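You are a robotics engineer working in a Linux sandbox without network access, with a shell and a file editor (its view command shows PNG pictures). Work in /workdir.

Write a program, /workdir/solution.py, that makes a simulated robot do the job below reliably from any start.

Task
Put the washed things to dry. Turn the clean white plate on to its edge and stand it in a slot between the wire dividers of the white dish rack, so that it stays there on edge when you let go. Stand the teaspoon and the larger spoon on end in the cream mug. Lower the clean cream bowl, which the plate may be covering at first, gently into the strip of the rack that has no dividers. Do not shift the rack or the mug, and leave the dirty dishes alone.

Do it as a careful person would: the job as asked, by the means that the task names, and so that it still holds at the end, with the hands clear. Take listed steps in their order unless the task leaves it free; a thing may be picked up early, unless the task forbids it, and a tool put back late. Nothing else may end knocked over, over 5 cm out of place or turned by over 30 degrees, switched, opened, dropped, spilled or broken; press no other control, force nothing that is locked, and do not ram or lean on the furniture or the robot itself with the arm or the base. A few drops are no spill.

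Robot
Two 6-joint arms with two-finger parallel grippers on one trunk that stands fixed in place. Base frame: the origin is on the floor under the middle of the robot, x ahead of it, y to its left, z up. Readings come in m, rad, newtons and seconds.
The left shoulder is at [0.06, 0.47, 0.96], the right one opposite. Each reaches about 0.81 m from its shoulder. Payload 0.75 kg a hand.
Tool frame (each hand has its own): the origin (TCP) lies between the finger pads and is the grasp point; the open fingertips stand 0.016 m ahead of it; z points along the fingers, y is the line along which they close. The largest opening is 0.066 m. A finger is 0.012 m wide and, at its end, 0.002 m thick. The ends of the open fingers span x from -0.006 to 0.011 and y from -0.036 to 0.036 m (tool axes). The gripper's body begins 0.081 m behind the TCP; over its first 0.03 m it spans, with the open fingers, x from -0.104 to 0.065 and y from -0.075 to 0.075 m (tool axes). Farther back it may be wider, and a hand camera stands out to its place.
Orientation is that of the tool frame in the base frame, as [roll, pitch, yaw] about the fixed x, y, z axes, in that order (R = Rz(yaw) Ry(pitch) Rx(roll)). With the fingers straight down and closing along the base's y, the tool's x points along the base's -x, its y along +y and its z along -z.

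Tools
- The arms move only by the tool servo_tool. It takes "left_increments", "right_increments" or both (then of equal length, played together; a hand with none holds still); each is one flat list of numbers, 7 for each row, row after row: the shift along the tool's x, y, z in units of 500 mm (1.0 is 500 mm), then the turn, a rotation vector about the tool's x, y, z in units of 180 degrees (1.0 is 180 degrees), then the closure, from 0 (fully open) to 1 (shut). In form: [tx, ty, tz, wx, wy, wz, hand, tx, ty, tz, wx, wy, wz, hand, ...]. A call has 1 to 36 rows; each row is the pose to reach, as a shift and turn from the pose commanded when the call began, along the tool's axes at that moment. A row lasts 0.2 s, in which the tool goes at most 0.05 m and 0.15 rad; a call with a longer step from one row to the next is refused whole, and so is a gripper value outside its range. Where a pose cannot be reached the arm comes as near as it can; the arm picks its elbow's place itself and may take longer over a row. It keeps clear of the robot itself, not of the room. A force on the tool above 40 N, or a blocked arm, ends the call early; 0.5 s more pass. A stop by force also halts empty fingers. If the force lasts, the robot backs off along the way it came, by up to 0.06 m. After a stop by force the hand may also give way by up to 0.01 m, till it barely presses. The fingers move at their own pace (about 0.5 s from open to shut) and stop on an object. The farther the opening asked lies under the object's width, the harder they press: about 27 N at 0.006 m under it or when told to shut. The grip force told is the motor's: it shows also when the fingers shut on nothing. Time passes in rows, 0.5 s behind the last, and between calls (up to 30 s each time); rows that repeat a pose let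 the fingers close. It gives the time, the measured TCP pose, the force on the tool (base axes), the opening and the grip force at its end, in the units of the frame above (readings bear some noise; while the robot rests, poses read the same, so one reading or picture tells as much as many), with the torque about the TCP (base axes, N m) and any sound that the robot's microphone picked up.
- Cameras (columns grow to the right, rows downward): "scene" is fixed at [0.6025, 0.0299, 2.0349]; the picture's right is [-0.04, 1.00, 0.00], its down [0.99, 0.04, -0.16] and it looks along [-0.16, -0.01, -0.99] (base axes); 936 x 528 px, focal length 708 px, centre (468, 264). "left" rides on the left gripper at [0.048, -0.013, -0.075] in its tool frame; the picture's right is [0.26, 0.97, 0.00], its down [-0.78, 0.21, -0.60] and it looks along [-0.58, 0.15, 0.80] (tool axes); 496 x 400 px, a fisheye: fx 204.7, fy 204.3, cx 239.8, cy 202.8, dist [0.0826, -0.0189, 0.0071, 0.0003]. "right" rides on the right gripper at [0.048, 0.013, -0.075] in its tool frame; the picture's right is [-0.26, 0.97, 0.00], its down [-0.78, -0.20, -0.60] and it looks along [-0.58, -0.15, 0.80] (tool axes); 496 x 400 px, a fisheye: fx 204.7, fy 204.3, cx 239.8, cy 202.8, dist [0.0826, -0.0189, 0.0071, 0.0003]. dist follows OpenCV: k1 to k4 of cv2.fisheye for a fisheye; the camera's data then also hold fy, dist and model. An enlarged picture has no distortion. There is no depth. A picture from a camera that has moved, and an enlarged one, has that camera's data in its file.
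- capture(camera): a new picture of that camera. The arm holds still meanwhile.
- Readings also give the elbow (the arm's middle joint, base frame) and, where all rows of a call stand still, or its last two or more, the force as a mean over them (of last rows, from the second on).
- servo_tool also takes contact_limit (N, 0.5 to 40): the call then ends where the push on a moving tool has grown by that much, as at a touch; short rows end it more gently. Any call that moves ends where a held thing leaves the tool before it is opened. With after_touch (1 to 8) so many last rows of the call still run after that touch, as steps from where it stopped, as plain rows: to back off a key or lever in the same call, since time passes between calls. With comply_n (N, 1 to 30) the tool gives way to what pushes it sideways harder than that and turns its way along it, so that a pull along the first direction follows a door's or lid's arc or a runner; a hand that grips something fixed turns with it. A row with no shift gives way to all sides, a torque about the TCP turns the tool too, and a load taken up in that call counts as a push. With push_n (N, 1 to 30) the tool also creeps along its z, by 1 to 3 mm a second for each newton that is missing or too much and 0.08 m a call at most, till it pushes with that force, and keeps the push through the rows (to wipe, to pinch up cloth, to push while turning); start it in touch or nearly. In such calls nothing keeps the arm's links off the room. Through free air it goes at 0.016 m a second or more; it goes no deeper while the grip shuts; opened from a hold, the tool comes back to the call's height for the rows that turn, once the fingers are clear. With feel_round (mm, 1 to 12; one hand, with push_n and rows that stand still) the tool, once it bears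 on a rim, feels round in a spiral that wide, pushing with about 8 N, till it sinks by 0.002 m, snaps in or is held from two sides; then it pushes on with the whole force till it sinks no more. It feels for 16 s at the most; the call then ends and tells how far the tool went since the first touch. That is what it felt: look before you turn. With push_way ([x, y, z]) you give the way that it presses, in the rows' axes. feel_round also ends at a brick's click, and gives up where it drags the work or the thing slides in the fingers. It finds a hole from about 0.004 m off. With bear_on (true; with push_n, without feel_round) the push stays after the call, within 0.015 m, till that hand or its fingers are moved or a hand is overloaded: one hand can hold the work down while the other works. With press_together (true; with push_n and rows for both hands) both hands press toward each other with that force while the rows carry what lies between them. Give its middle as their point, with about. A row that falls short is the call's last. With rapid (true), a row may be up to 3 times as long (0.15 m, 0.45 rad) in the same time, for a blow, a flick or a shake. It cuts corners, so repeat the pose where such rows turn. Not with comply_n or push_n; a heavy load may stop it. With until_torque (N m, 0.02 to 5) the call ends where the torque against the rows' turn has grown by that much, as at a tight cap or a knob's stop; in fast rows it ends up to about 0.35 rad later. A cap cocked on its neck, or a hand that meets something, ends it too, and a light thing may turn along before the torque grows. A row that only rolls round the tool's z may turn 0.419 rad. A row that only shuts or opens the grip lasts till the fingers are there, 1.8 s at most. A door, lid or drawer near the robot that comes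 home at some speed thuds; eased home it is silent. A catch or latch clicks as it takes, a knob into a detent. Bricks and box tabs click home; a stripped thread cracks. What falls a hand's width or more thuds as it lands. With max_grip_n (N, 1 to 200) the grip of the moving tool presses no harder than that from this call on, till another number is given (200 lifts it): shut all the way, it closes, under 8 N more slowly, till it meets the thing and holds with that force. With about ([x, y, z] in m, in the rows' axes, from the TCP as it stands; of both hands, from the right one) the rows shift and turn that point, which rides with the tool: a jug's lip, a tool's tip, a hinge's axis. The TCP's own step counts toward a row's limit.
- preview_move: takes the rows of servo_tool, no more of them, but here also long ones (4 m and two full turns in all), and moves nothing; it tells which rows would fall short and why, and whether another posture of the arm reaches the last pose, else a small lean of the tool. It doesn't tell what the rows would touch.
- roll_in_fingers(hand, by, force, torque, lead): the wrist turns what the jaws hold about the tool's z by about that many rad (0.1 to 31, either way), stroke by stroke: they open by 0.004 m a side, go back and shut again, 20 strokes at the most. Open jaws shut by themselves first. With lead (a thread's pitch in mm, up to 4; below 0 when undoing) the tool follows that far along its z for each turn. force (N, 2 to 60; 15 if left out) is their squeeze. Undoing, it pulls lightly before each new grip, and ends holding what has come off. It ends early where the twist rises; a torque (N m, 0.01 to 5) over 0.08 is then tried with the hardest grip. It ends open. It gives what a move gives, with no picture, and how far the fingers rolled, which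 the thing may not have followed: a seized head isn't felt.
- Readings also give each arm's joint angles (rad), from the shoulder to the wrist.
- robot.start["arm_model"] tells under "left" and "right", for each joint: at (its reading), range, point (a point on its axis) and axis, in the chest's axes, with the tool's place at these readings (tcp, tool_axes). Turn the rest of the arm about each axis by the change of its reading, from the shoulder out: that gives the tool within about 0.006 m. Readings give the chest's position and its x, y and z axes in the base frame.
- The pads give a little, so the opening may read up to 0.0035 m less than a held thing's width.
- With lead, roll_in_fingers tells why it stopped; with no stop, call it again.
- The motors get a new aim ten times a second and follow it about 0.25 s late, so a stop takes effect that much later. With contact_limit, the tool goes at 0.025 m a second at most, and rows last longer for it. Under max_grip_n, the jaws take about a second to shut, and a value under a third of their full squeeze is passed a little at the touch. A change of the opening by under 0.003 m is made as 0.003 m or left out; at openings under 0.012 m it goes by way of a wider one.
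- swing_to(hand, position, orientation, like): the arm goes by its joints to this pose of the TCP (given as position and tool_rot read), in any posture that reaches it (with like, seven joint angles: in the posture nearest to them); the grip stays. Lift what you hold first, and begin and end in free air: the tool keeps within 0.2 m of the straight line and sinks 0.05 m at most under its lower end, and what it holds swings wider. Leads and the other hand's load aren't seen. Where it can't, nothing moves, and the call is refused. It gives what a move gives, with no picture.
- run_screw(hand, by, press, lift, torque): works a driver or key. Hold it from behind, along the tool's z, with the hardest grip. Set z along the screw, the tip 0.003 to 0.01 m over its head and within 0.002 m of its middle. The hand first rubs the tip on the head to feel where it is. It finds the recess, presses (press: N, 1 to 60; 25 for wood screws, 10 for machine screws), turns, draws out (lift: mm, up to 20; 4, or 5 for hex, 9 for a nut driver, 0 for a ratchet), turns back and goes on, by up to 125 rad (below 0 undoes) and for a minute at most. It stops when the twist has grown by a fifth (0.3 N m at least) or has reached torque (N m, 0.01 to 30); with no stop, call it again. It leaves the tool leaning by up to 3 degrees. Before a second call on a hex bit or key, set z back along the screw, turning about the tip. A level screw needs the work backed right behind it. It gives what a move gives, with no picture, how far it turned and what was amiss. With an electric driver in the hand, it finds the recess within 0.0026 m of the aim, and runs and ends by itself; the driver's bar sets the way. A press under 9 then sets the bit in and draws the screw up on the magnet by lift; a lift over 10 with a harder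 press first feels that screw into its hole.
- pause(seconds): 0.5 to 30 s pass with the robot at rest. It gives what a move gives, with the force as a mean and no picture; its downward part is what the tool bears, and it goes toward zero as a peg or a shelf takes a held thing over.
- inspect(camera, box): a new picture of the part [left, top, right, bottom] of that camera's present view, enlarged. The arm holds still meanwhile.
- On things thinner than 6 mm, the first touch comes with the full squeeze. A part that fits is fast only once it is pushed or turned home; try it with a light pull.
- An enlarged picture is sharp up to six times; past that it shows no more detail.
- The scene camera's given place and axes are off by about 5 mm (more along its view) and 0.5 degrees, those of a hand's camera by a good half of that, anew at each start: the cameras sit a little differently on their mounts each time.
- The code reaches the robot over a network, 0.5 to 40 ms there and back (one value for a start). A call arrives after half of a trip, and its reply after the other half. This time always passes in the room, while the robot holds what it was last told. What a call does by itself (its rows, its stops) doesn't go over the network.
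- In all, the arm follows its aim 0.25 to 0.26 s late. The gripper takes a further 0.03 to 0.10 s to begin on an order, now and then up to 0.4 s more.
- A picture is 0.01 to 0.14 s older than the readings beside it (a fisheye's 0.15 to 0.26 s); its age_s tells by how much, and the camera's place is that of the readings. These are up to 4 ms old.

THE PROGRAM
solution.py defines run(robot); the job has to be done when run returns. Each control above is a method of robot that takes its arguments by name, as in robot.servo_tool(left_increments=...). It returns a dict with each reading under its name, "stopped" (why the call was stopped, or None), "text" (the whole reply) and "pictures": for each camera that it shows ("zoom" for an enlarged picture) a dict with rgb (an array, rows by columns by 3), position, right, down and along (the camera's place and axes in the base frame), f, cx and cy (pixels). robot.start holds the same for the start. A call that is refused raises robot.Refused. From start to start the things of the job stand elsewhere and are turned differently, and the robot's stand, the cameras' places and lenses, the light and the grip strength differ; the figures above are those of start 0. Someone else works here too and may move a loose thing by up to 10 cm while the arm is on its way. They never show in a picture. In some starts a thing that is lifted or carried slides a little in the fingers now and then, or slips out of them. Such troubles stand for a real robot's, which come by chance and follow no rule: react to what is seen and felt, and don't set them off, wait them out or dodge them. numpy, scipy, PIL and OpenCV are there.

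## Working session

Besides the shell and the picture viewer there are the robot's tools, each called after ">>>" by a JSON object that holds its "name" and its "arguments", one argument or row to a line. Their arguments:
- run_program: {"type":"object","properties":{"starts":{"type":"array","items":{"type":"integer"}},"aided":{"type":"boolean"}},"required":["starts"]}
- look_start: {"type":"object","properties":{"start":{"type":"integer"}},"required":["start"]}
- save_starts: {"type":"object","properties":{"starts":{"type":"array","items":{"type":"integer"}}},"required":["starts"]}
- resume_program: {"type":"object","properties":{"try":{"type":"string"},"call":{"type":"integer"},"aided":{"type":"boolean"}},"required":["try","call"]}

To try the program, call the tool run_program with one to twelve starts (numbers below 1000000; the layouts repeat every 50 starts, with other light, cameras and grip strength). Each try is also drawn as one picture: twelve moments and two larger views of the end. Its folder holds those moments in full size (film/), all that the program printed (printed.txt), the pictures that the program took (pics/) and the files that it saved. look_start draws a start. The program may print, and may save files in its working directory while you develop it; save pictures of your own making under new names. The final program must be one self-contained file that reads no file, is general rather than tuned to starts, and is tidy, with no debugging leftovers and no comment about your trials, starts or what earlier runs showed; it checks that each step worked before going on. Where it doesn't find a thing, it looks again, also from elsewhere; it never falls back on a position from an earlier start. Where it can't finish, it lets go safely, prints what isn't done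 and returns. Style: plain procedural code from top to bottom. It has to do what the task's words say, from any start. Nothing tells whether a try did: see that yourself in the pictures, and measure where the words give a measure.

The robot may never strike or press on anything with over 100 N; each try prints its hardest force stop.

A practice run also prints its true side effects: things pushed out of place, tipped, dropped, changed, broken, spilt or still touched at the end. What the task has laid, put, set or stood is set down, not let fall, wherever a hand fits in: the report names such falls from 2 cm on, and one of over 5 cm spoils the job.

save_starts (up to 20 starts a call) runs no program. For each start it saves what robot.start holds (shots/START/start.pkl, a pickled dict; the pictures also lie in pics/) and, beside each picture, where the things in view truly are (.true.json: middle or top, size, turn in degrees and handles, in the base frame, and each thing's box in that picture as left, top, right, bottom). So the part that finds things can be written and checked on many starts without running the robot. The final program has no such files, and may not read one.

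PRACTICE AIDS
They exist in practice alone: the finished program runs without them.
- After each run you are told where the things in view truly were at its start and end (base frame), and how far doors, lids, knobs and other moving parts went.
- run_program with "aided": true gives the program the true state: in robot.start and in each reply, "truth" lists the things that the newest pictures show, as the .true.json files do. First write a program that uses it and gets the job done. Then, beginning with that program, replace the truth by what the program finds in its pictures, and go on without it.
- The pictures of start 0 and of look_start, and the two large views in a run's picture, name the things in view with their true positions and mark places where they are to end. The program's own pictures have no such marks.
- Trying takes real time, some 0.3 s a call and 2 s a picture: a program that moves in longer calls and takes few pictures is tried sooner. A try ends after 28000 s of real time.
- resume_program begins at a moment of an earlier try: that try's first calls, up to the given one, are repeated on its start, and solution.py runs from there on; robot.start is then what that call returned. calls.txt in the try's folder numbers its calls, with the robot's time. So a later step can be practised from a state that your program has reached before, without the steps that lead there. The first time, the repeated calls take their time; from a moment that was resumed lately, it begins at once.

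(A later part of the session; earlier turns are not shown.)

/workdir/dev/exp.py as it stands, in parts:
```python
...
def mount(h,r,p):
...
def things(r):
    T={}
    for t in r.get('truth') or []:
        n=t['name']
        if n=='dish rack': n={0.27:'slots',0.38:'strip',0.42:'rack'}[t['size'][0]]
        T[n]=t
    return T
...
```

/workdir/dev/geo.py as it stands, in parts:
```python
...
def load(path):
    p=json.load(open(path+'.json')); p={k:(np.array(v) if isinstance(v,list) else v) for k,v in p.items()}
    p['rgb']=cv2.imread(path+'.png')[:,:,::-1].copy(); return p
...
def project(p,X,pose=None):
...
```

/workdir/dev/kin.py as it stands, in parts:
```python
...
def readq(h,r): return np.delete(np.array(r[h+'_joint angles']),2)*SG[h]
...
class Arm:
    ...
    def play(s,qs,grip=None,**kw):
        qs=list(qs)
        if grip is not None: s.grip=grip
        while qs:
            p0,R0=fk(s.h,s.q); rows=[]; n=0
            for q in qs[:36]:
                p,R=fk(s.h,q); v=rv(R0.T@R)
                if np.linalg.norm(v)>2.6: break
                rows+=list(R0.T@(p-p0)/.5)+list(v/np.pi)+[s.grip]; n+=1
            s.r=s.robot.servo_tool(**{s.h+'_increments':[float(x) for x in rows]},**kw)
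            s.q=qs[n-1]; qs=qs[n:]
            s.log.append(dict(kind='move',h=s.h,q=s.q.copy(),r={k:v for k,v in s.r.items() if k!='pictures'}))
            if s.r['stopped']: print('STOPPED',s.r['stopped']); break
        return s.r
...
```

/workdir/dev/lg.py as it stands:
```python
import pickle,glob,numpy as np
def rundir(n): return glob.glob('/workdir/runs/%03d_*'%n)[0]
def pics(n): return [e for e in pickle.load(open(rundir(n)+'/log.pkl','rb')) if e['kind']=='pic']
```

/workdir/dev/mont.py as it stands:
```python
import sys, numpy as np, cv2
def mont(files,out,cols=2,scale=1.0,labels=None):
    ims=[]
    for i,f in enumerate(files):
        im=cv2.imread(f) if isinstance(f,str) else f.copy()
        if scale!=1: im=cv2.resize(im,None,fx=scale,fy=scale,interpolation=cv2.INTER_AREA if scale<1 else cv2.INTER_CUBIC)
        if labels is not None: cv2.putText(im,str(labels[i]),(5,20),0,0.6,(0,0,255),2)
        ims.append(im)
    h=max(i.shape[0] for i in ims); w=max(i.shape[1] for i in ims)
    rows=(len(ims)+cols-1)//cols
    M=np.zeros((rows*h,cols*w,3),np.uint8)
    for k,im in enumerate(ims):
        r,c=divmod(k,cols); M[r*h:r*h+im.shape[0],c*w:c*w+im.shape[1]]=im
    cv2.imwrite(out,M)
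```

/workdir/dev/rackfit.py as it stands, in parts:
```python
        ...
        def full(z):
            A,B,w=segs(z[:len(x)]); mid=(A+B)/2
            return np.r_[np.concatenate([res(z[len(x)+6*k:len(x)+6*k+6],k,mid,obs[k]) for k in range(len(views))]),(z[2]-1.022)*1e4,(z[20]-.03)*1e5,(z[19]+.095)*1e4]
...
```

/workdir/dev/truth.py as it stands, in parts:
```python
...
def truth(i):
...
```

View /workdir/view/a.png

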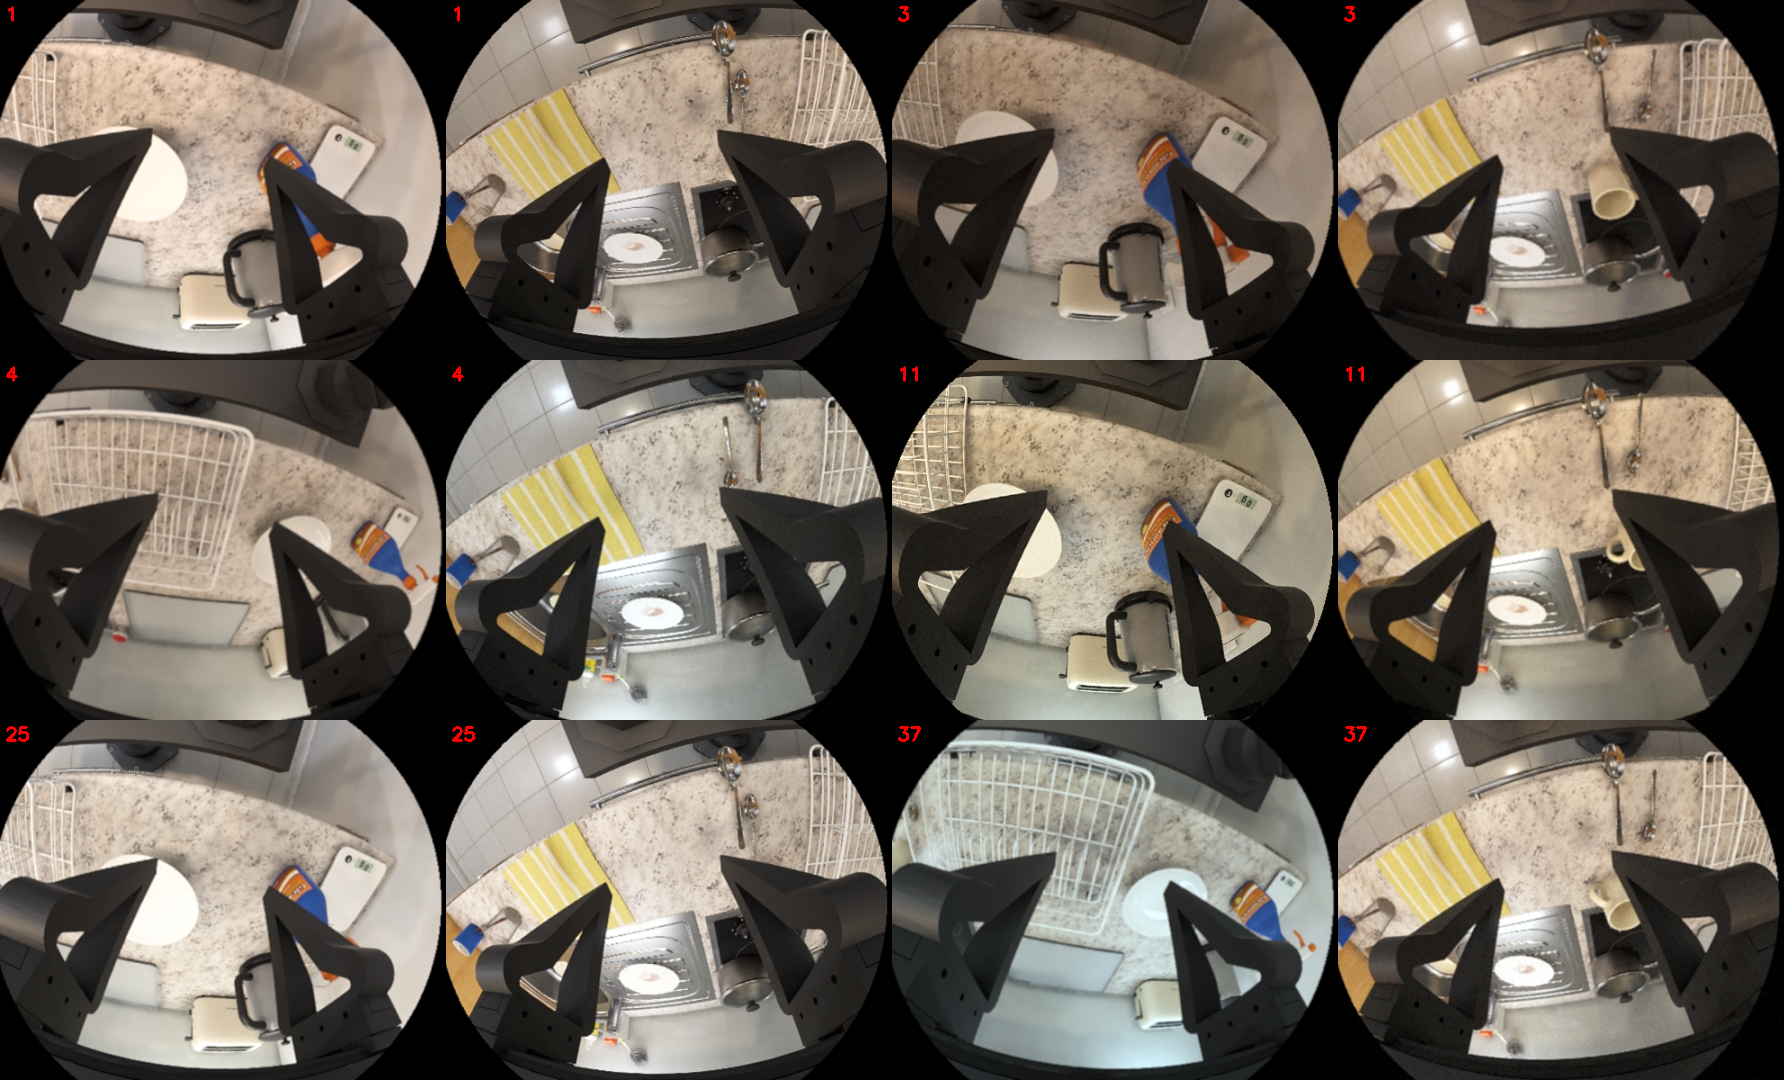

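```bash
cd /workdir/dev; python3 - <<'E'
from lg import *; from kin import *
np.set_printoptions(suppress=True,linewidth=200)
for n in (9,10):
    L=[e for e in pickle.load(open(rundir(n)+'/log.pkl','rb')) if e['kind']=='move']
    pq=None
    for e in L[:22]:
        r=readq(e['h'],e['r'])
        if pq is not None: print(n,'dcmd',np.clip(((e['q']-pq)*1000).round(),-999,999).astype(int),'dread',np.clip(((r-pr)*1000).round(),-999,999).astype(int),'cmd-read',((e['q']-r)*1000).round().astype(int),round(e['r']['time']-pt,1))
        pq,pr,pt=e['q'],r,e['r']['time']
print(L[3]['r']['text'])
E
```

```text
9 dcmd [ -16  179  600  -89 -999   60] dread [ -19  154  597 -108 -999   74] cmd-read [  3  10   8  12 -12  -8] 3.1
9 dcmd [  3  12   6   9 -12  -5] dread [  0  14   9   3 -24   0] cmd-read [  7   7   5  18   0 -13] 1.1
9 dcmd [ 11 114 -90  71 -29 -65] dread [ 14 113 -77  86 -25 -77] cmd-read [ 4  9 -8  3 -4 -2] 1.4
9 dcmd [  4   9 -10   2  -4  -2] dread [  3   9 -14 -14   0  12] cmd-read [  5   8  -4  19  -8 -15] 1.1
9 dcmd [0 0 0 0 0 0] dread [  3   4   0  21  -2 -17] cmd-read [ 2  4 -4 -2 -6  2] 1.9
9 dcmd [  -5 -257 -170  -30  432   29] dread [   0 -226 -160  -28  428   28] cmd-read [ -3 -26 -14  -5  -2   3] 1.7
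9 dcmd [   7  274 -999   21  999  -21] dread [   2  243 -999   16  999  -14] cmd-read [  2   5 -23   0   6  -3] 2.8
9 dcmd [  18   35  -99 -142  139  999] dread [  14   40 -115 -130  148  999] cmd-read [  5   0  -7 -12  -3   8] 5.5
9 dcmd [  14   27  -77 -109  107  999] dread [  16   25  -77 -111  105  999] cmd-read [  3   2  -7 -10  -1   7] 4.1
9 dcmd [ -14  -87  182   43 -340   92] dread [ -11  -51  169   38 -332   94] cmd-read [  0 -35   6  -5  -9   5] 1.9
9 dcmd [  -3  -63  189  999 -999 -999] dread [  -7  -68  199  999 -999 -999] cmd-read [  4 -30  -5   2  -8  -1] 8.3
9 dcmd [0 0 0 0 0 0] dread [ 0 -2  2  2 -2  0] cmd-read [  4 -28  -7   0  -6  -1] 0.8
9 dcmd [ -2 -12 154 -76 402 158] dread [ -1  -9 143 -49 379 127] cmd-read [  2 -30   5 -27  17  30] 2.0
9 dcmd [-634  267 -383 -999  999  999] dread [-637  238 -359 -999  999  999] cmd-read [  6  -1 -20 -13   2  11] 6.1
9 dcmd [  5   1 -20 -11   1  11] dread [  1   7 -34 -16  12  14] cmd-read [ 9 -7 -6 -9 -9  8] 1.1
9 dcmd [  -5  -24  184   58 -131  -85] dread [   2   -4  175   56 -134  -82] cmd-read [  3 -27   4  -7  -6   6] 1.8
9 dcmd [  3 -27   2  -6  -5   7] dread [  0 -12   5  -3  -2   5] cmd-read [  5 -42   1 -10 -10   7] 1.1
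9 dcmd [ -3  23 103  52 -85 -71] dread [  0 -16  93  61 -89 -87] cmd-read [  3  -3  11 -19  -6  23] 1.9
9 dcmd [  2  -1   9 -16  -5  22] dread [  4  -5   8 -11 -12  15] cmd-read [  0   1  12 -24   1  31] 1.1
9 dcmd [ -2   4  54  54 -52 -72] dread [  0  -9  53  49 -42 -59] cmd-read [ -1  14  13 -19 -10  18] 1.2
9 dcmd [ -1  15  11 -20  -9  20] dread [  3  20  17 -10  -7   0] cmd-read [ -5   9   7 -29 -11  38] 1.1
10 dcmd [ 584 -105 -547 -968  239 -674] dread [ 579  -73 -525 -965  222 -663] cmd-read [  4 -27 -11   1   8  -5] 4.7
10 dcmd [ 254  514 -508   51  161  118] dread [ 248  487 -522   39  176  105] cmd-read [11 -1  3 13 -7  8] 2.0
10 dcmd [-10  36  72 -51 -82  46] dread [  2  17  51 -34 -78  31] cmd-read [ -1  18  24  -4 -12  22] 1.8
10 dcmd [ 0 21 21 -5 -9 22] dread [ 0 -5  7  4 -7  9] cmd-read [ -1  44  38 -13 -13  35] 1.2
10 dcmd [ -1 -13  32   7 -56 -23] dread [ -2 -10  21   3 -49 -26] cmd-read [  0  41  49  -9 -21  38] 1.2
10 dcmd [  1  44  45 -10 -18  38] dread [  0 -16  28   7 -33  26] cmd-read [  1 102  67 -26  -5  51] 1.1
10 dcmd [0 0 0 0 0 0] dread [ 0  0  0 -1  3  0] cmd-read [  1 102  67 -25  -8  51] 2.0
10 dcmd [   0  -69 -168   10  167  -39] dread [   0  -47 -152   14  159  -33] cmd-read [  1  79  51 -28   0  45] 1.8
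10 dcmd [ -67 -125 -301  -15  422  -64] dread [ -99 -133 -286    1  412  -79] cmd-read [ 32  87  36 -45  10  60] 3.1
10 dcmd [-231 -487  864  185 -999 -497] dread [-281 -473  877  486 -999 -714] cmd-read [  82   73   22 -345  -10  276] 3.1
10 dcmd [ -12  267 -231   37  -33  -42] dread [  14  243 -237  -14  -26   14] cmd-read [  56   96   29 -294  -17  220] 1.7
10 dcmd [  55   99   24 -291  -13  217] dread [  73   94   -2 -316  -37  222] cmd-read [  38  102   55 -270    7  216] 1.6
10 dcmd [ -59 -123  204  475 -182 -412] dread [ -61  -77  205  619 -126 -546] cmd-read [  40   56   54 -413  -49  349] 1.6
10 dcmd [  40   58   51 -416  -49  352] dread [  45   18   45 -281  -76  204] cmd-read [  34   97   60 -549  -22  497] 1.6
10 dcmd [ -43  -47  103  999  -81 -957] dread [ -38    0   98  810  -16 -749] cmd-read [  29   50   65 -347  -87  289] 1.1
10 dcmd [  29   52   62 -361  -88  304] dread [  35   10   63  157  -87 -220] cmd-read [  23   92   64 -865  -88  813] 1.6
10 dcmd [0 0 0 0 0 0] dread [  0   2   1 -21   0  19] cmd-read [  23   90   63 -844  -88  794] 1.8
10 dcmd [ -48 -271   64    8  165   47] dread [ -80 -231   81 -337  152  400] cmd-read [  55   50   47 -499  -75  441] 2.0
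10 dcmd [-111 -559  252 -194  320  185] dread [-248 -558  296 -202  340  195] cmd-read [ 191   50    3 -491  -95  430] 2.6
10 dcmd [ 148  625 -851 -506  999  695] dread [ 244  564 -853 -892  999  999] cmd-read [  96  111    5 -105   39  113] 3.2
10 dcmd [  87  706 -532  139  340  141] dread [ 166  741 -644   82  408  197] cmd-read [ 16  76 117 -48 -29  57] 1.9
time: 13.7
left_position: [0.3001, 0.4707, 1.1582]
left_tool_rot: [3.14, -0.008, -3.14]
left_wrist_force: [-0.3, -0.5, -0.6]
left_wrist_torque: [-0.03, -0.11, -0.02]
left_gripper_width: 0.0661
left_finger_force: 0.1
left_joint angles: [-0.002, -0.335, 0.0, 1.585, -0.002, 1.902, -0.002]
left_elbow: [0.0181, 0.47, 1.263]
right_position: [0.4826, -0.2591, 0.9551]
right_tool_rot: [-3.1, -0.183, -2.969]
right_wrist_force: [10.4, 6.0, 22.1]
right_wrist_torque: [1.0, -0.42, 0.22]
right_gripper_width: 0.0259
right_finger_force: 0.0
right_joint angles: [0.459, 0.567, 0.0, 1.105, 0.01, 1.66, 0.281]
right_elbow: [0.249, -0.3758, 1.1809]
right joints allow a turn about the tool's z of: [2.618, -3.316]
chest position: [-0.0003, 0.0, 0.9599]
chest axes: [[1.0, 0.0, 0.0005], [0.0, 1.0, 0.0], [-0.0005, 0.0, 1.0]]
```

```bash
mkdir -p /workdir/src; cd /workdir/src
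cat > 1_base.py <<'E'
"""Puts the washed things to dry: plate on edge in the rack, spoons in the mug, bowl in the rack.

Things are found by fitting outlines to pictures. The rack's wires tell where a camera truly is,
which corrects the arm's readings. Grips, resting places and routes are searched for against a
model of the hand and of the things. Poses are 4 x 4 matrices, lengths metres, angles radians.
"""
from types import SimpleNamespace

import cv2
import numpy as np
from scipy.spatial.transform import Rotation

X, Y, Z = 0, 1, 2
DEG = np.pi / 180
COUNTER = 0.9
RANDOM = np.random.default_rng(0)


class Trouble(Exception):
    """A step did not work."""


# ---------------------------------------------------------------------------------- geometry

def shift(x=0.0, y=0.0, z=0.0):
    offset = np.stack(np.broadcast_arrays(x, y, z), -1)
    pose = np.tile(np.eye(4), offset.shape[:-1] + (1, 1))
    pose[..., :3, 3] = offset
    return pose


def turn(axis, angle):
    i, j = (axis + 1) % 3, (axis + 2) % 3
    pose = np.tile(np.eye(4), np.shape(angle) + (1, 1))
    pose[..., i, i] = pose[..., j, j] = np.cos(angle)
    pose[..., j, i], pose[..., i, j] = np.sin(angle), -np.sin(angle)
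    return pose


def nudge(pose, step):
    """The pose shifted by step[:3] and turned about its own origin by step[3:], in base axes."""
    spin = Rotation.from_rotvec(step[..., 3:]).as_matrix() @ pose[..., :3, :3]
    moved = shift(*(pose[..., :3, 3] + step[..., :3]).T)
    moved[..., :3, :3] = spin
    return moved


def difference(pose, other):
    """The step that nudges the other pose on to this one."""
    spin = Rotation.from_matrix(pose[:3, :3] @ other[:3, :3].T).as_rotvec()
    return np.r_[pose[:3, 3] - other[:3, 3], spin]


def carry(pose, points):
    return points @ pose[..., :3, :3].swapaxes(-1, -2) + pose[..., None, :3, 3]


def length(vectors):
    return np.linalg.norm(vectors, axis=-1)


def excess(value):
    return np.maximum(value, 0)


def search(cost, low, high, tries=600, rounds=40, size=40):
    """Differential evolution: the cheapest parameters between low and high, and their cost."""
    pool = RANDOM.uniform(low, high, (tries, len(low)))
    pool[0] = (np.array(low) + high) / 2
    value = np.concatenate([cost(part.T) for part in np.array_split(pool, 1 + tries // 300)])
    keep = np.argsort(value)[:size]
    pool, value = pool[keep], value[keep]
    for _ in range(rounds):
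        leaders = pool[RANDOM.choice(np.argsort(value)[:size // 5], size)]
        one, two = pool[RANDOM.integers(size, size=(2, size))]
        trial = pool + RANDOM.uniform(0.3, 0.9, (size, 1)) * (leaders - pool + one - two)
        trial = np.clip(trial, low, high)
        tried = cost(trial.T)
        better = tried < value
        pool[better], value[better] = trial[better], tried[better]
    return pool[value.argmin()], value.min()


# ---------------------------------------------------------------------------------- the arms

UPPER_ARM, ELBOW_OFFSET = np.hypot(0.06, 0.3), np.arctan2(0.06, 0.3)
FOREARM, HAND, WIDEST = 0.3, 0.1997, 0.066
LOWEST = np.array([-2.9, -1.6, 0.55, -2.9, -1.7, -2.9])
HIGHEST = np.array([2.9, 1.15, 3.0, 2.9, 2.08, 2.9])

# Balls (x, y, z, radius) that fill a finger, from its inner face, and the rest of the hand.
FINGER = np.array([(0, .0015, .0135, .0025), (.007, .0015, .0135, .0025), (.004, .004, .001, .007),
                   (.0045, .007, -.012, .01), (.004, .011, -.028, .014), (.004, .013, -.045, .018),
                   (.003, .014, -.065, .022)])
PALM = np.array([(x, y, -.093, .022) for x in (-.017, .014) for y in (-.056, -.028, 0, .028, .056)]
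                + [(x, y, -.083, .01) for x in (-.026, 0, .023) for y in (-.068, .068)]
                + [(-.087, 0, -.117, .036), (-.05, 0, -.12, .03), (.052, -.013, -.08, .018),
                   (.052, .013, -.08, .018), (.045, 0, -.11, .025)]
                + [(0, 0, z, .04) for z in (-.13, -.165, -.2, -.235)])


def forward(arm, joints):
    """The forearm's frame at the elbow and the tool's pose for joint angles (..., 6)."""
    base, lift, bend, twist, pitch, roll = np.moveaxis(joints, -1, 0)
    elbow = shift(*arm.shoulder) @ turn(Z, base) @ turn(Y, lift) @ shift(0.06, 0, 0.3) @ turn(Y, bend)
    wrist = elbow @ shift(z=FOREARM) @ turn(Z, twist) @ turn(Y, pitch) @ turn(Z, roll)
    return elbow, wrist @ shift(z=HAND)


def solve(arm, tool, branch):
    """Joint angles with the wrist bent to the sign of branch; out of reach the elbow overshoots."""
    x, y, z = np.moveaxis(tool[..., :3, 3] - HAND * tool[..., :3, 2] - arm.shoulder, -1, 0)
    span = (x * x + y * y + z * z - UPPER_ARM ** 2 - FOREARM ** 2) / (2 * UPPER_ARM * FOREARM)
    fold = np.arccos(np.clip(span, -1, 1))
    base, bend = np.arctan2(y, x), fold + ELBOW_OFFSET
    lift = np.arctan2(np.hypot(x, y), z) - ELBOW_OFFSET
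    lift = lift - np.arctan2(FOREARM * np.sin(fold), UPPER_ARM + FOREARM * np.cos(fold))
    rest = turn(Y, -lift - bend) @ turn(Z, -base) @ tool
    sign = np.where(branch < 0, -1.0, 1.0)
    twist = np.arctan2(sign * rest[..., 1, 2], sign * rest[..., 0, 2])
    roll = np.arctan2(sign * rest[..., 2, 1], -sign * rest[..., 2, 0])
    pitch = sign * np.arccos(np.clip(rest[..., 2, 2], -1, 1))
    return np.stack([base, lift, bend - excess(span - 1), twist, pitch, roll], -1)


def hand_balls(opening):
    finger = FINGER + [0, opening / 2, 0, 0]
    return np.vstack([finger, finger * [1, -1, 1, 1], PALM])


def take_reading(arm, reply):
    arm.read = shift(*reply[arm.side + "_position"])
    arm.read[:3, :3] = Rotation.from_euler("xyz", reply[arm.side + "_tool_rot"]).as_matrix()
    arm.branch = reply[arm.side + "_joint angles"][5]
    arm.width = reply[arm.side + "_gripper_width"]


def true_pose(arm):
    return nudge(arm.read, arm.error)


def follow(arm, poses):
    """Commands these tool poses one after the other."""
    for first in range(0, len(poses), 18):
        part = poses[first:first + 18]
        rows = np.linalg.inv(arm.aim) @ part
        rows = np.c_[rows[:, :3, 3] / 0.5, Rotation.from_matrix(rows[:, :3, :3]).as_rotvec() / np.pi,
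                     np.full(len(part), 1 - arm.opening / WIDEST)]
        reply = arm.robot.servo_tool(**{arm.side + "_increments": rows.ravel().tolist()})
        take_reading(arm, reply)
        arm.aim = part[-1]
        if reply["stopped"]:
            arm.aim = arm.read
            raise Trouble(f"the {arm.side} arm {reply['stopped']}")


def slide(arm, goal, stride=0.02):
    """Moves straight to a true pose, allowing for how far the soft arm trails its command."""
    lag = np.clip(difference(arm.aim, arm.read), *np.outer([-1, 1], [0.03] * 3 + [0.1] * 3))
    step = difference(nudge(nudge(goal, -arm.error), lag), arm.aim)
    count = int(max(length(step[:3]) / stride, length(step[3:]) / 0.08)) + 1
    follow(arm, nudge(arm.aim, np.outer(np.r_[1:count + 1, count] / count, step)))


def set_grip(arm, opening):
    arm.opening = opening
    follow(arm, np.array([arm.aim] * 3))
E
cat > 2_plan.py <<'E'


# ---------------------------------------------------------------------------------- planning

def solid(one, two):
    """Distance to the body that lies inside two surfaces which meet at right angles."""
    return np.hypot(excess(one), excess(two)) + np.minimum(np.maximum(one, two), 0)


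def distance_to(name, x, y, z):
    """Distance from points, given in a thing's own frame, to that thing."""
    if name == "rack":
        outline = solid(abs(x) - 0.135, abs(y) - 0.185) - 0.02
        dividers = solid(solid(abs(x - 0.048) - 0.053, abs(y - 0.04) - 0.137), z - 0.093)
        return np.minimum(solid(abs(outline) - 0.005, z - 0.125), dividers)
    if name == "mug":
        handle = solid(solid(abs(x - 0.058) - 0.02, abs(y) - 0.007), z - 0.088)
        return np.minimum(solid(abs(np.hypot(x, y) - 0.037) - 0.002, z - 0.095), handle)
    if name == "plate":
        return solid(np.hypot(x, y) - 0.1, abs(z + 0.01) - 0.01)
    if name == "bowl":
        return solid(np.hypot(x, y) - 0.075 - 0.3 * np.minimum(z, 0), abs(z + 0.034) - 0.034)
    along, height, half_width = SPOON_SHAPE.T * SPOON_SCALE[name]
    flat = solid(abs(x) - along[-1], abs(y) - np.interp(x, along, half_width))
    return solid(flat, abs(z - np.interp(x, along, height)) - 0.002)


def clearance(world, arm, points, skip):
    """Distance from points to the nearest thing, the other arm or the unexamined surroundings."""
    x, y, z = np.moveaxis(points, -1, 0)
    gap = solid(np.minimum(world.left_limit - y, world.far_limit - x), z - COUNTER - 0.28)
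    if "counter" not in skip:
        gap = np.minimum(gap, z - COUNTER)
    for name, pose in world.things.items():
        if name not in skip and name != arm.holds:
            local = carry(np.linalg.inv(pose), points)
            gap = np.minimum(gap, distance_to(name, *np.moveaxis(local, -1, 0)))
    for other in world.arms:
        column = np.hypot(x - other.shoulder[X], y - other.shoulder[Y]) - 0.05
        gap = np.minimum(gap, solid(column, z - other.shoulder[Z] - 0.03))
        if other is not arm:
            gap = np.minimum(gap, length(points - (other.read @ shift(z=-0.11))[:3, 3]) - 0.14)
    return gap


def crowding(world, arm, tool, balls, margin, skip=()):
    """How far, at worst, balls that ride on the tool come inside the margin round things."""
    gap = clearance(world, arm, carry(tool, balls[:, :3]), skip) - balls[:, 3]
    return excess(margin - gap).max(-1)


def strain(world, arm, joints):
    """How far joint angles pass their limits or bring the forearm near things, in about metres."""
    forearm = np.array([(0, 0, z, 0.045) for z in (0.1, 0.17, 0.24)])
    beyond = (excess(LOWEST - joints) + excess(joints - HIGHEST)).sum(-1)
    return 0.15 * beyond + crowding(world, arm, forward(arm, joints)[0], forearm, 0.02)


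def posture_cost(world, arm, poses, branch):
    """The cost of going straight through poses (steps, candidates, 4, 4) with one wrist branch."""
    joints = solve(arm, np.array([nudge(pose, -arm.error) for pose in poses]), branch)
    locked = excess(0.25 - abs(joints[..., 4]))
    jumps = excess(abs(np.diff(joints, axis=0)) - 0.9).sum((0, -1))
    effort = abs(joints[0] - solve(arm, arm.aim, arm.branch)).sum(-1)
    return (strain(world, arm, joints) + 0.03 * locked).max(0) + 0.02 * jumps + 0.0002 * effort


def travel(world, arm, goal, branch):
    """Goes through free air to a true pose, by a route in joint space that keeps clear."""
    ends = np.array([solve(arm, arm.aim, arm.branch), solve(arm, nudge(goal, -arm.error), branch)])
    balls = hand_balls(max(arm.opening, arm.width))
    if arm.holds:
        load = BALLS[arm.holds]
        balls = np.vstack([balls, np.c_[carry(arm.grip, load[:, :3]), load[:, 3]]])

    def route(bends, count):
        share = np.linspace(0, 1, count)[:, None]
        waves = np.sin(share * np.pi * [1, 2])
        return ends[0] + share * (ends[1] - ends[0]) + waves @ bends.T.reshape(-1, 2, 6)

    def hazards(bends, margin):
        joints = route(bends, 24)
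        tool = forward(arm, joints)[1]
        tool[..., :3, :3] = Rotation.from_rotvec(arm.error[3:]).as_matrix() @ tool[..., :3, :3]
        tool[..., :3, 3] += arm.error[:3]
        near = crowding(world, arm, tool, balls, margin)
        return near + strain(world, arm, joints) + load_strain(arm, tool)

    def cost(bends):
        return (hazards(bends, 0.035) ** 2).mean(-1) ** 0.5 + 0.002 * length(bends.T)

    bends = np.zeros(12)
    for reach in (0.5, 1.2, None):
        standing = hazards(bends, 0.015)[0, [0, -1]].max()
        if hazards(bends, 0.015).max() <= standing + 0.003:
            break
        if reach is None:
            raise Trouble(f"the {arm.side} arm found no clear route")
        limit = reach * np.r_[np.ones(6), np.full(6, 0.5)]
        bends = search(cost, -limit, limit, tries=300, rounds=50)[0]
    fine = route(bends, 400)[0]
    poses = forward(arm, fine)[1]
    pace = 0.7 if arm.holds else 1.0
    effort = np.maximum(length(np.diff(poses[:, :3, 3], axis=0)) / 0.04,
                        abs(np.diff(fine, axis=0)).sum(-1) / 0.14).cumsum() / pace
    marks = np.linspace(0, effort[-1], int(effort[-1]) + 2)[1:]
    follow(arm, poses[np.r_[np.searchsorted(effort, marks[:-1]) + 1, -1, -1]])
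    if length(difference(arm.read, arm.aim)[:3]) > 0.04:
        raise Trouble(f"the {arm.side} arm fell short of its goal")


def load_strain(arm, tool):
    """A plate twists in the fingers unless it hangs in line with them; a bowl is kept upright."""
    if arm.holds == "plate":
        return 0.1 * excess(abs(tool[..., Z, X]) - np.sin(25 * DEG))
    if arm.holds == "bowl":
        return 0.2 * excess(np.cos(20 * DEG) - (tool @ arm.grip)[..., Z, Z])
    return 0.0


def look_over(world, arm, target, distance=0.36, slant=(0.0, 0.0)):
    """Brings the hand's camera over a point, as near to the given slant as the arm can reach."""
    def pose(ahead, aside, back):
        facing = turn(X, aside) @ turn(Y, np.pi - ahead)
        return shift(*target) @ facing @ shift(-arm.mount[X, 3], 0, -arm.mount[Z, 3] - back)

    def cost(choice):
        ahead, aside, back = choice
        tool = pose(*choice)
        wish = np.hypot(ahead - slant[0], aside - slant[1]) + 4 * abs(back - distance)
        near = crowding(world, arm, tool, hand_balls(WIDEST), 0.05)
        return posture_cost(world, arm, [tool], 1) + near + 0.005 * wish

    arm.opening = WIDEST
    travel(world, arm, pose(*search(cost, [-0.3, -0.9, 0.2], [1.1, 0.9, 0.5], 300, 20)[0]), 1)
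E
cat > ../dev/hook.py <<'E'
"""Dev only: records every call of a run."""
import pickle, sys, time, traceback
LOG=[]
class Recorder:
    def __init__(s,robot):
        s._r=robot; s.Refused=robot.Refused; s.start=robot.start
        LOG.append(dict(name='start',kw={},reply=robot.start))
    def __getattr__(s,name):
        f=getattr(s._r,name)
        def call(**kw):
            r=f(**kw); LOG.append(dict(name=name,kw=kw,reply=r)); return r
        return call
def note(tag,**kw): LOG.append(dict(name='note',tag=tag,**kw))
def wrap(run):
    def wrapped(robot):
        old=sys.stdout; sys.stdout=open('out.txt','w',buffering=1); t=time.process_time()
        try: run(Recorder(robot))
        except Exception: traceback.print_exc(file=sys.stdout); print('CRASH',file=old)
        finally:
            print('cpu %.0f calls %d'%(time.process_time()-t,len(LOG)))
            sys.stdout=old; pickle.dump(LOG,open('log.pkl','wb'))
    return wrapped
E
cat > ../dev/gather.py <<'E'

SPOON_SHAPE=np.array([(-.0945,.002,.003),(.0945,.01,.01)]); SPOON_SCALE={'spoon':1,'teaspoon':.74}
import sys; sys.path.insert(0,'/workdir/dev')
import hook, geo
def gather(robot):
    T={}
    for t in robot.start['truth']:
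        n=t['name']
        if n=='dish rack': n={0.27:'slots',0.38:'strip',0.42:'rack'}[t['size'][0]]
        T[n]=t
    rack=shift(*T['strip']['top'][:2],.9)@turn(Z,(T['strip']['yaw']+90)*DEG)@shift(.083)
    world=SimpleNamespace(things={'rack':rack},arms=[],left_limit=.6,far_limit=.8)
    p0=robot.start['pictures']['scene']
    def zoom(cam,pic,pts,tag,pose=None):
        uv=geo.project(pic,pts,pose); h,w=pic['rgb'].shape[:2]
        hook.note(tag); robot.inspect(camera=cam,box=[int(v) for v in (*np.maximum(uv.min(0),0),*np.minimum(uv.max(0),[w,h]))])
    box=lambda x,y,a,b,z:np.array([(x+i*a,y+j*b,k) for i in(-1,0,1) for j in(-1,0,1) for k in(.9,z)])
    zoom('scene',p0,box(.45,0,.27,.33,1.02),'scene rack')
    zoom('scene',p0,box(.42,-.36,.22,.2,1.),'scene right')
    for side,s in(('left',1),('right',-1)):
        arm=SimpleNamespace(robot=robot,side=side,shoulder=np.array([.06,.47*s,.96]),error=np.zeros(6),opening=WIDEST,holds=None,mount=shift(.0482,-.0128*s,-.0747))
        take_reading(arm,robot.start); arm.aim=arm.read; world.arms.append(arm)
    x,y=rack[:2,3]
    for arm,s in zip(world.arms,(1,-1)):
        for k,(tg,d) in enumerate((((x,y+s*.14,.93),.36),((x+.03,y+s*.33,.93),.36),((x-.04,y+s*.33,.93),.3))):
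            look_over(world,arm,tg,d); hook.note(f'{arm.side} {k}',read=arm.read)
            p=robot.capture(camera=arm.side)['pictures'][arm.side]
            print(arm.side,k,arm.read[:3,3].round(3),arm.read[:3,2].round(2),difference(arm.aim,arm.read).round(3))
            if k==1: zoom(arm.side,p,box(*tg[:2],.15,.17,.95),f'{arm.side} {k} zoom')
run=hook.wrap(gather)
E
cat 1_base.py 2_plan.py ../dev/gather.py > ../solution.py; cd ..; python3 - <<'E'
import solution as S, numpy as np, pickle, sys, time
sys.path.insert(0,'dev'); import kin
from types import SimpleNamespace
arm=SimpleNamespace(shoulder=np.array([.06,.47,.96]))
q=np.random.uniform(S.LOWEST,S.HIGHEST,(1000,6)); q[:,0]/=3; q[:,1]=np.random.uniform(-.3,.8,1000); q[:,2]=np.random.uniform(.6,2,1000)
T=S.forward(arm,q)[1]; print(np.abs(S.solve(arm,T,q[:,4])-q).max(), np.abs(kin.fk('left',q[0])[0]-T[0,:3,3]).max())
E
```

```text
2.7489122089718876e-13 2.7755575615628914e-17
```

>>> {"name": "run_program", "arguments": {
  "starts": [4,11],
  "aided": true
}}

```text
start 4: the program ran to its end; ended at 17 s after 17 calls; force stops 0; side effects: none; picture: runs/011_start4/film.png
truly, at the start (base frame, m): side plate middle [0.46, 0.43, 0.972], turned -90.0 degrees; dish rack top [0.448, 0.09, 0.924], turned -90.0 degrees; teaspoon middle [0.339, -0.353, 0.907], turned -4.0 degrees; drying mug top [0.509, -0.291, 0.907], turned -175.0 degrees; spoon middle [0.309, -0.295, 0.909], turned -180.0 degrees; cereal bowl middle [0.46, 0.43, 0.934], turned -90.0 degrees; dish rack top [0.317, 0.05, 0.924], turned -90.0 degrees; dish rack middle [0.4, 0.05, 0.963], turned -90.0 degrees; mug middle [0.491, -0.293, 0.947], turned -175.0 degrees; dish cloth middle [0.39, -0.697, 0.904], its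 own corners [[0.253, -0.58, 0.903], [0.267, -0.831, 0.904], [0.526, -0.817, 0.905], [0.509, -0.561, 0.903]], 100% lying open; front ring knob middle [0.613, -0.309, 0.913], turned to 0.0 degrees (shut 0.0, open 270.0)
truly, at the end (base frame, m): side plate middle [0.46, 0.43, 0.972], turned -90.0 degrees; dish rack top [0.448, 0.09, 0.924], turned -90.0 degrees; teaspoon middle [0.339, -0.353, 0.907], turned -4.0 degrees; drying mug top [0.509, -0.291, 0.907], turned -175.0 degrees; spoon middle [0.309, -0.295, 0.909], turned -180.0 degrees; cereal bowl middle [0.46, 0.43, 0.934], turned -90.0 degrees; dish rack top [0.317, 0.05, 0.924], turned -90.0 degrees; mug middle [0.491, -0.293, 0.947], turned -175.0 degrees; front ring knob middle [0.613, -0.309, 0.913], turned to 0.0 degrees (shut 0.0, open 270.0); back ring knob middle [0.613, -0.189, 0.913], turned to 0.0 degrees (shut 0.0, open 270.0); spray bottle trigger middle [0.364, 0.711, 1.125], turned to -0.0 degrees (shut 0.0, open 20.0); spray bottle middle [0.4, 0.705, 1.035], turned -10.0 degrees; dish rack middle [0.4, 0.05, 0.963], turned -90.0 degrees; saucepan lid middle [0.813, -0.317, 1.019], turned 125.0 degrees; saucepan middle [0.765, -0.249, 0.953], turned 125.0 degrees
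truly, parts that move: front ring knob turns from 0 (shut) to 270 (open) degrees: 0 at the start, 0 to 0 on the way, 0 at the end; spray bottle trigger turns from 0 (shut) to 20 (open) degrees: -0 at the start, -0 to -0 on the way, -0 at the end; back ring knob turns from 0 (shut) to 270 (open) degrees: 0 at the start, 0 to 0 on the way, 0 at the end

start 11: the program ran to its end; ended at 21 s after 18 calls; force stops 0; side effects: none; picture: runs/011_start11/film.png
truly, at the start (base frame, m): side plate middle [0.46, 0.33, 0.972], turned -90.0 degrees; teaspoon middle [0.309, -0.33, 0.907], turned -14.0 degrees; spoon middle [0.309, -0.395, 0.909], turned -180.0 degrees; dish rack top [0.416, -0.034, 0.915], turned 0.0 degrees; spray bottle trigger middle [0.364, 0.611, 1.125], turned to -0.0 degrees (shut 0.0, open 20.0); spray bottle middle [0.4, 0.605, 1.035], turned -10.0 degrees; mug middle [0.508, -0.36, 0.947], turned -81.0 degrees; kitchen scale tare button middle [0.299, 0.715, 0.919], slid to -0.0 (shut 0.0, open 0.002); kitchen scale middle [0.385, 0.77, 0.909], turned -90.0 degrees; front ring knob middle [0.613, -0.409, 0.913], turned to 0.0 degrees (shut 0.0, open 270.0); kettle switch middle [0.596, 0.668, 0.938], turned to 0.0 degrees (shut 0.0, open 14.0); dish cloth middle [0.39, -0.797, 0.904], its own corners [[0.253, -0.68, 0.903], [0.267, -0.931, 0.904], [0.526, -0.917, 0.905], [0.509, -0.661, 0.903]], 100% lying open; back ring knob middle [0.613, -0.289, 0.913], turned to 0.0 degrees (shut 0.0, open 270.0)
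truly, at the end (base frame, m): side plate middle [0.46, 0.33, 0.972], turned -90.0 degrees; dish rack top [0.376, 0.097, 0.913], turned 0.0 degrees; teaspoon middle [0.309, -0.33, 0.907], turned -14.0 degrees; drying mug top [0.505, -0.342, 0.907], turned -81.0 degrees; spoon middle [0.309, -0.395, 0.909], turned -180.0 degrees; dish rack top [0.416, -0.034, 0.915], turned 0.0 degrees; mug middle [0.508, -0.36, 0.947], turned -81.0 degrees; spray bottle trigger middle [0.364, 0.611, 1.125], turned to -0.0 degrees (shut 0.0, open 20.0); spray bottle middle [0.4, 0.605, 1.035], turned -10.0 degrees; back ring knob middle [0.613, -0.289, 0.913], turned to 0.0 degrees (shut 0.0, open 270.0); front ring knob middle [0.613, -0.409, 0.913], turned to 0.0 degrees (shut 0.0, open 270.0); dish rack middle [0.414, 0.049, 0.953], turned 0.0 degrees; kettle switch middle [0.596, 0.668, 0.938], turned to 0.0 degrees (shut 0.0, open 14.0); kettle lid middle [0.705, 0.683, 1.115], turned to -0.0 degrees (shut 0.0, open 82.0); kettle middle [0.695, 0.657, 1.014], turned -110.0 degrees; kitchen scale tare button middle [0.299, 0.715, 0.919], slid to -0.0 (shut 0.0, open 0.002)
truly, parts that move: spray bottle trigger turns from 0 (shut) to 20 (open) degrees: -0 at the start, -0 to -0 on the way, -0 at the end; kitchen scale tare button slides from 0 (shut) to 2 (open) mm: -0 at the start, -0 to -0 on the way, -0 at the end; front ring knob turns from 0 (shut) to 270 (open) degrees: 0 at the start, 0 to 0 on the way, 0 at the end; kettle switch turns from 0 (shut) to 14 (open) degrees: 0 at the start, 0 to 0 on the way, 0 at the end; back ring knob turns from 0 (shut) to 270 (open) degrees: 0 at the start, 0 to 0 on the way, 0 at the end; dishwasher program dial turns from 0 (shut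) to 240 (open) degrees: 0 at the start, 0 to 0 on the way, 0 at the end; kettle lid turns from 0 (shut) to 82 (open) degrees: -0 at the start, -0 to -0 on the way, -0 at the end
```

```bash
cd /workdir; cat > dev/logs.py <<'E'
import pickle,glob,numpy as np,cv2,sys
sys.path.insert(0,'/workdir/dev'); sys.path.insert(0,'/workdir')
from mont import mont
np.set_printoptions(suppress=True,linewidth=200,precision=4)
def load(n,s): return pickle.load(open(f'/workdir/runs/{n:03d}_start{s}/log.pkl','rb'))
def starts(n): return sorted(int(d.split('start')[-1]) for d in glob.glob(f'/workdir/runs/{n:03d}_start*'))
def pictures(L):
    out=[]; tag={}
    for i,e in enumerate(L):
        if e['name']=='note': tag=e
        elif e['name'] in('capture','inspect'): out.append(dict(i=i,tag=tag.get('tag'),note=tag,cam=e['kw']['camera'],zoom=e['name']=='inspect',pic=next(iter(e['reply']['pictures'].values())),truth=named(e['reply'].get('truth'))))
    return out
def named(tr):
    T={}
    for t in tr or []:
        n=t['name']
        if n=='dish rack': n={0.27:'slots',0.38:'strip'}.get(t['size'][0],'rack')
        T[n]=t
    return T
def alltruth(L):
    T={}
    for e in L[::-1]:
        if 'reply' in e: T.update(named(e['reply'].get('truth')))
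    return T
E
python3 - <<'E'
import sys; sys.path.insert(0,'/workdir/dev')
from logs import *; from truth import truth
for s in range(40):
    T=truth(s); z=[T[n]['top'][2] for n in('strip','slots') if n in T]
    if max(abs(np.array(z)-.924))>.0005 or T.get('rack',{}).get('tilt'): print(s,z,T.get('rack'))
P=[p for s in(4,11) for p in pictures(load(11,s)) if p['cam']!='scene']
mont([p['pic']['rgb'][:,:,::-1].copy() for p in P],'/workdir/view/a.png',4,.85,[p['tag'] for p in P])
E
cat runs/011_start*/out.txt
```

```text
11 [0.915] None
25 [0.93, 0.919] None
left 0 [0.417 0.229 1.217] [ 0.16 -0.12 -0.98] [-0.    -0.001 -0.    -0.009 -0.002  0.   ]
left 1 [0.462 0.384 1.21 ] [ 0.12 -0.02 -0.99] [-0.009  0.004  0.01  -0.006 -0.021 -0.005]
left 2 [0.43  0.378 1.147] [-0.02  0.01 -1.  ] [-0.005  0.001  0.008 -0.007 -0.022 -0.002]
right 0 [ 0.399 -0.156  1.211] [ 0.22  0.2  -0.95] [0.    0.    0.001 0.014 0.    0.   ]
right 1 [ 0.455 -0.295  1.204] [ 0.14  0.06 -0.99] [-0.007 -0.008  0.013  0.015 -0.017 -0.004]
right 2 [ 0.43  -0.278  1.146] [-0.03 -0.02 -1.  ] [-0.006 -0.003  0.01   0.02  -0.025  0.001]
cpu 0 calls 29
left 0 [0.405 0.226 1.221] [ 0.15 -0.12 -0.98] [ 0.002 -0.002 -0.004  0.007  0.002  0.001]
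left 1 [0.452 0.391 1.21 ] [ 0.1  -0.04 -0.99] [-0.009 -0.002  0.01   0.008 -0.022  0.003]
left 2 [0.413 0.381 1.147] [-0.03 -0.01 -1.  ] [-0.005 -0.001  0.008  0.006 -0.03   0.001]
right 0 [ 0.391 -0.154  1.212] [ 0.2   0.2  -0.96] [ 0.001  0.     0.     0.013 -0.001  0.002]
right 1 [ 0.443 -0.297  1.207] [ 0.12  0.06 -0.99] [-0.006 -0.005  0.011  0.011 -0.021 -0.003]
right 2 [ 0.414 -0.279  1.146] [-0.02 -0.02 -1.  ] [-0.006 -0.001  0.009  0.016 -0.022  0.   ]
cpu 0 calls 28
```

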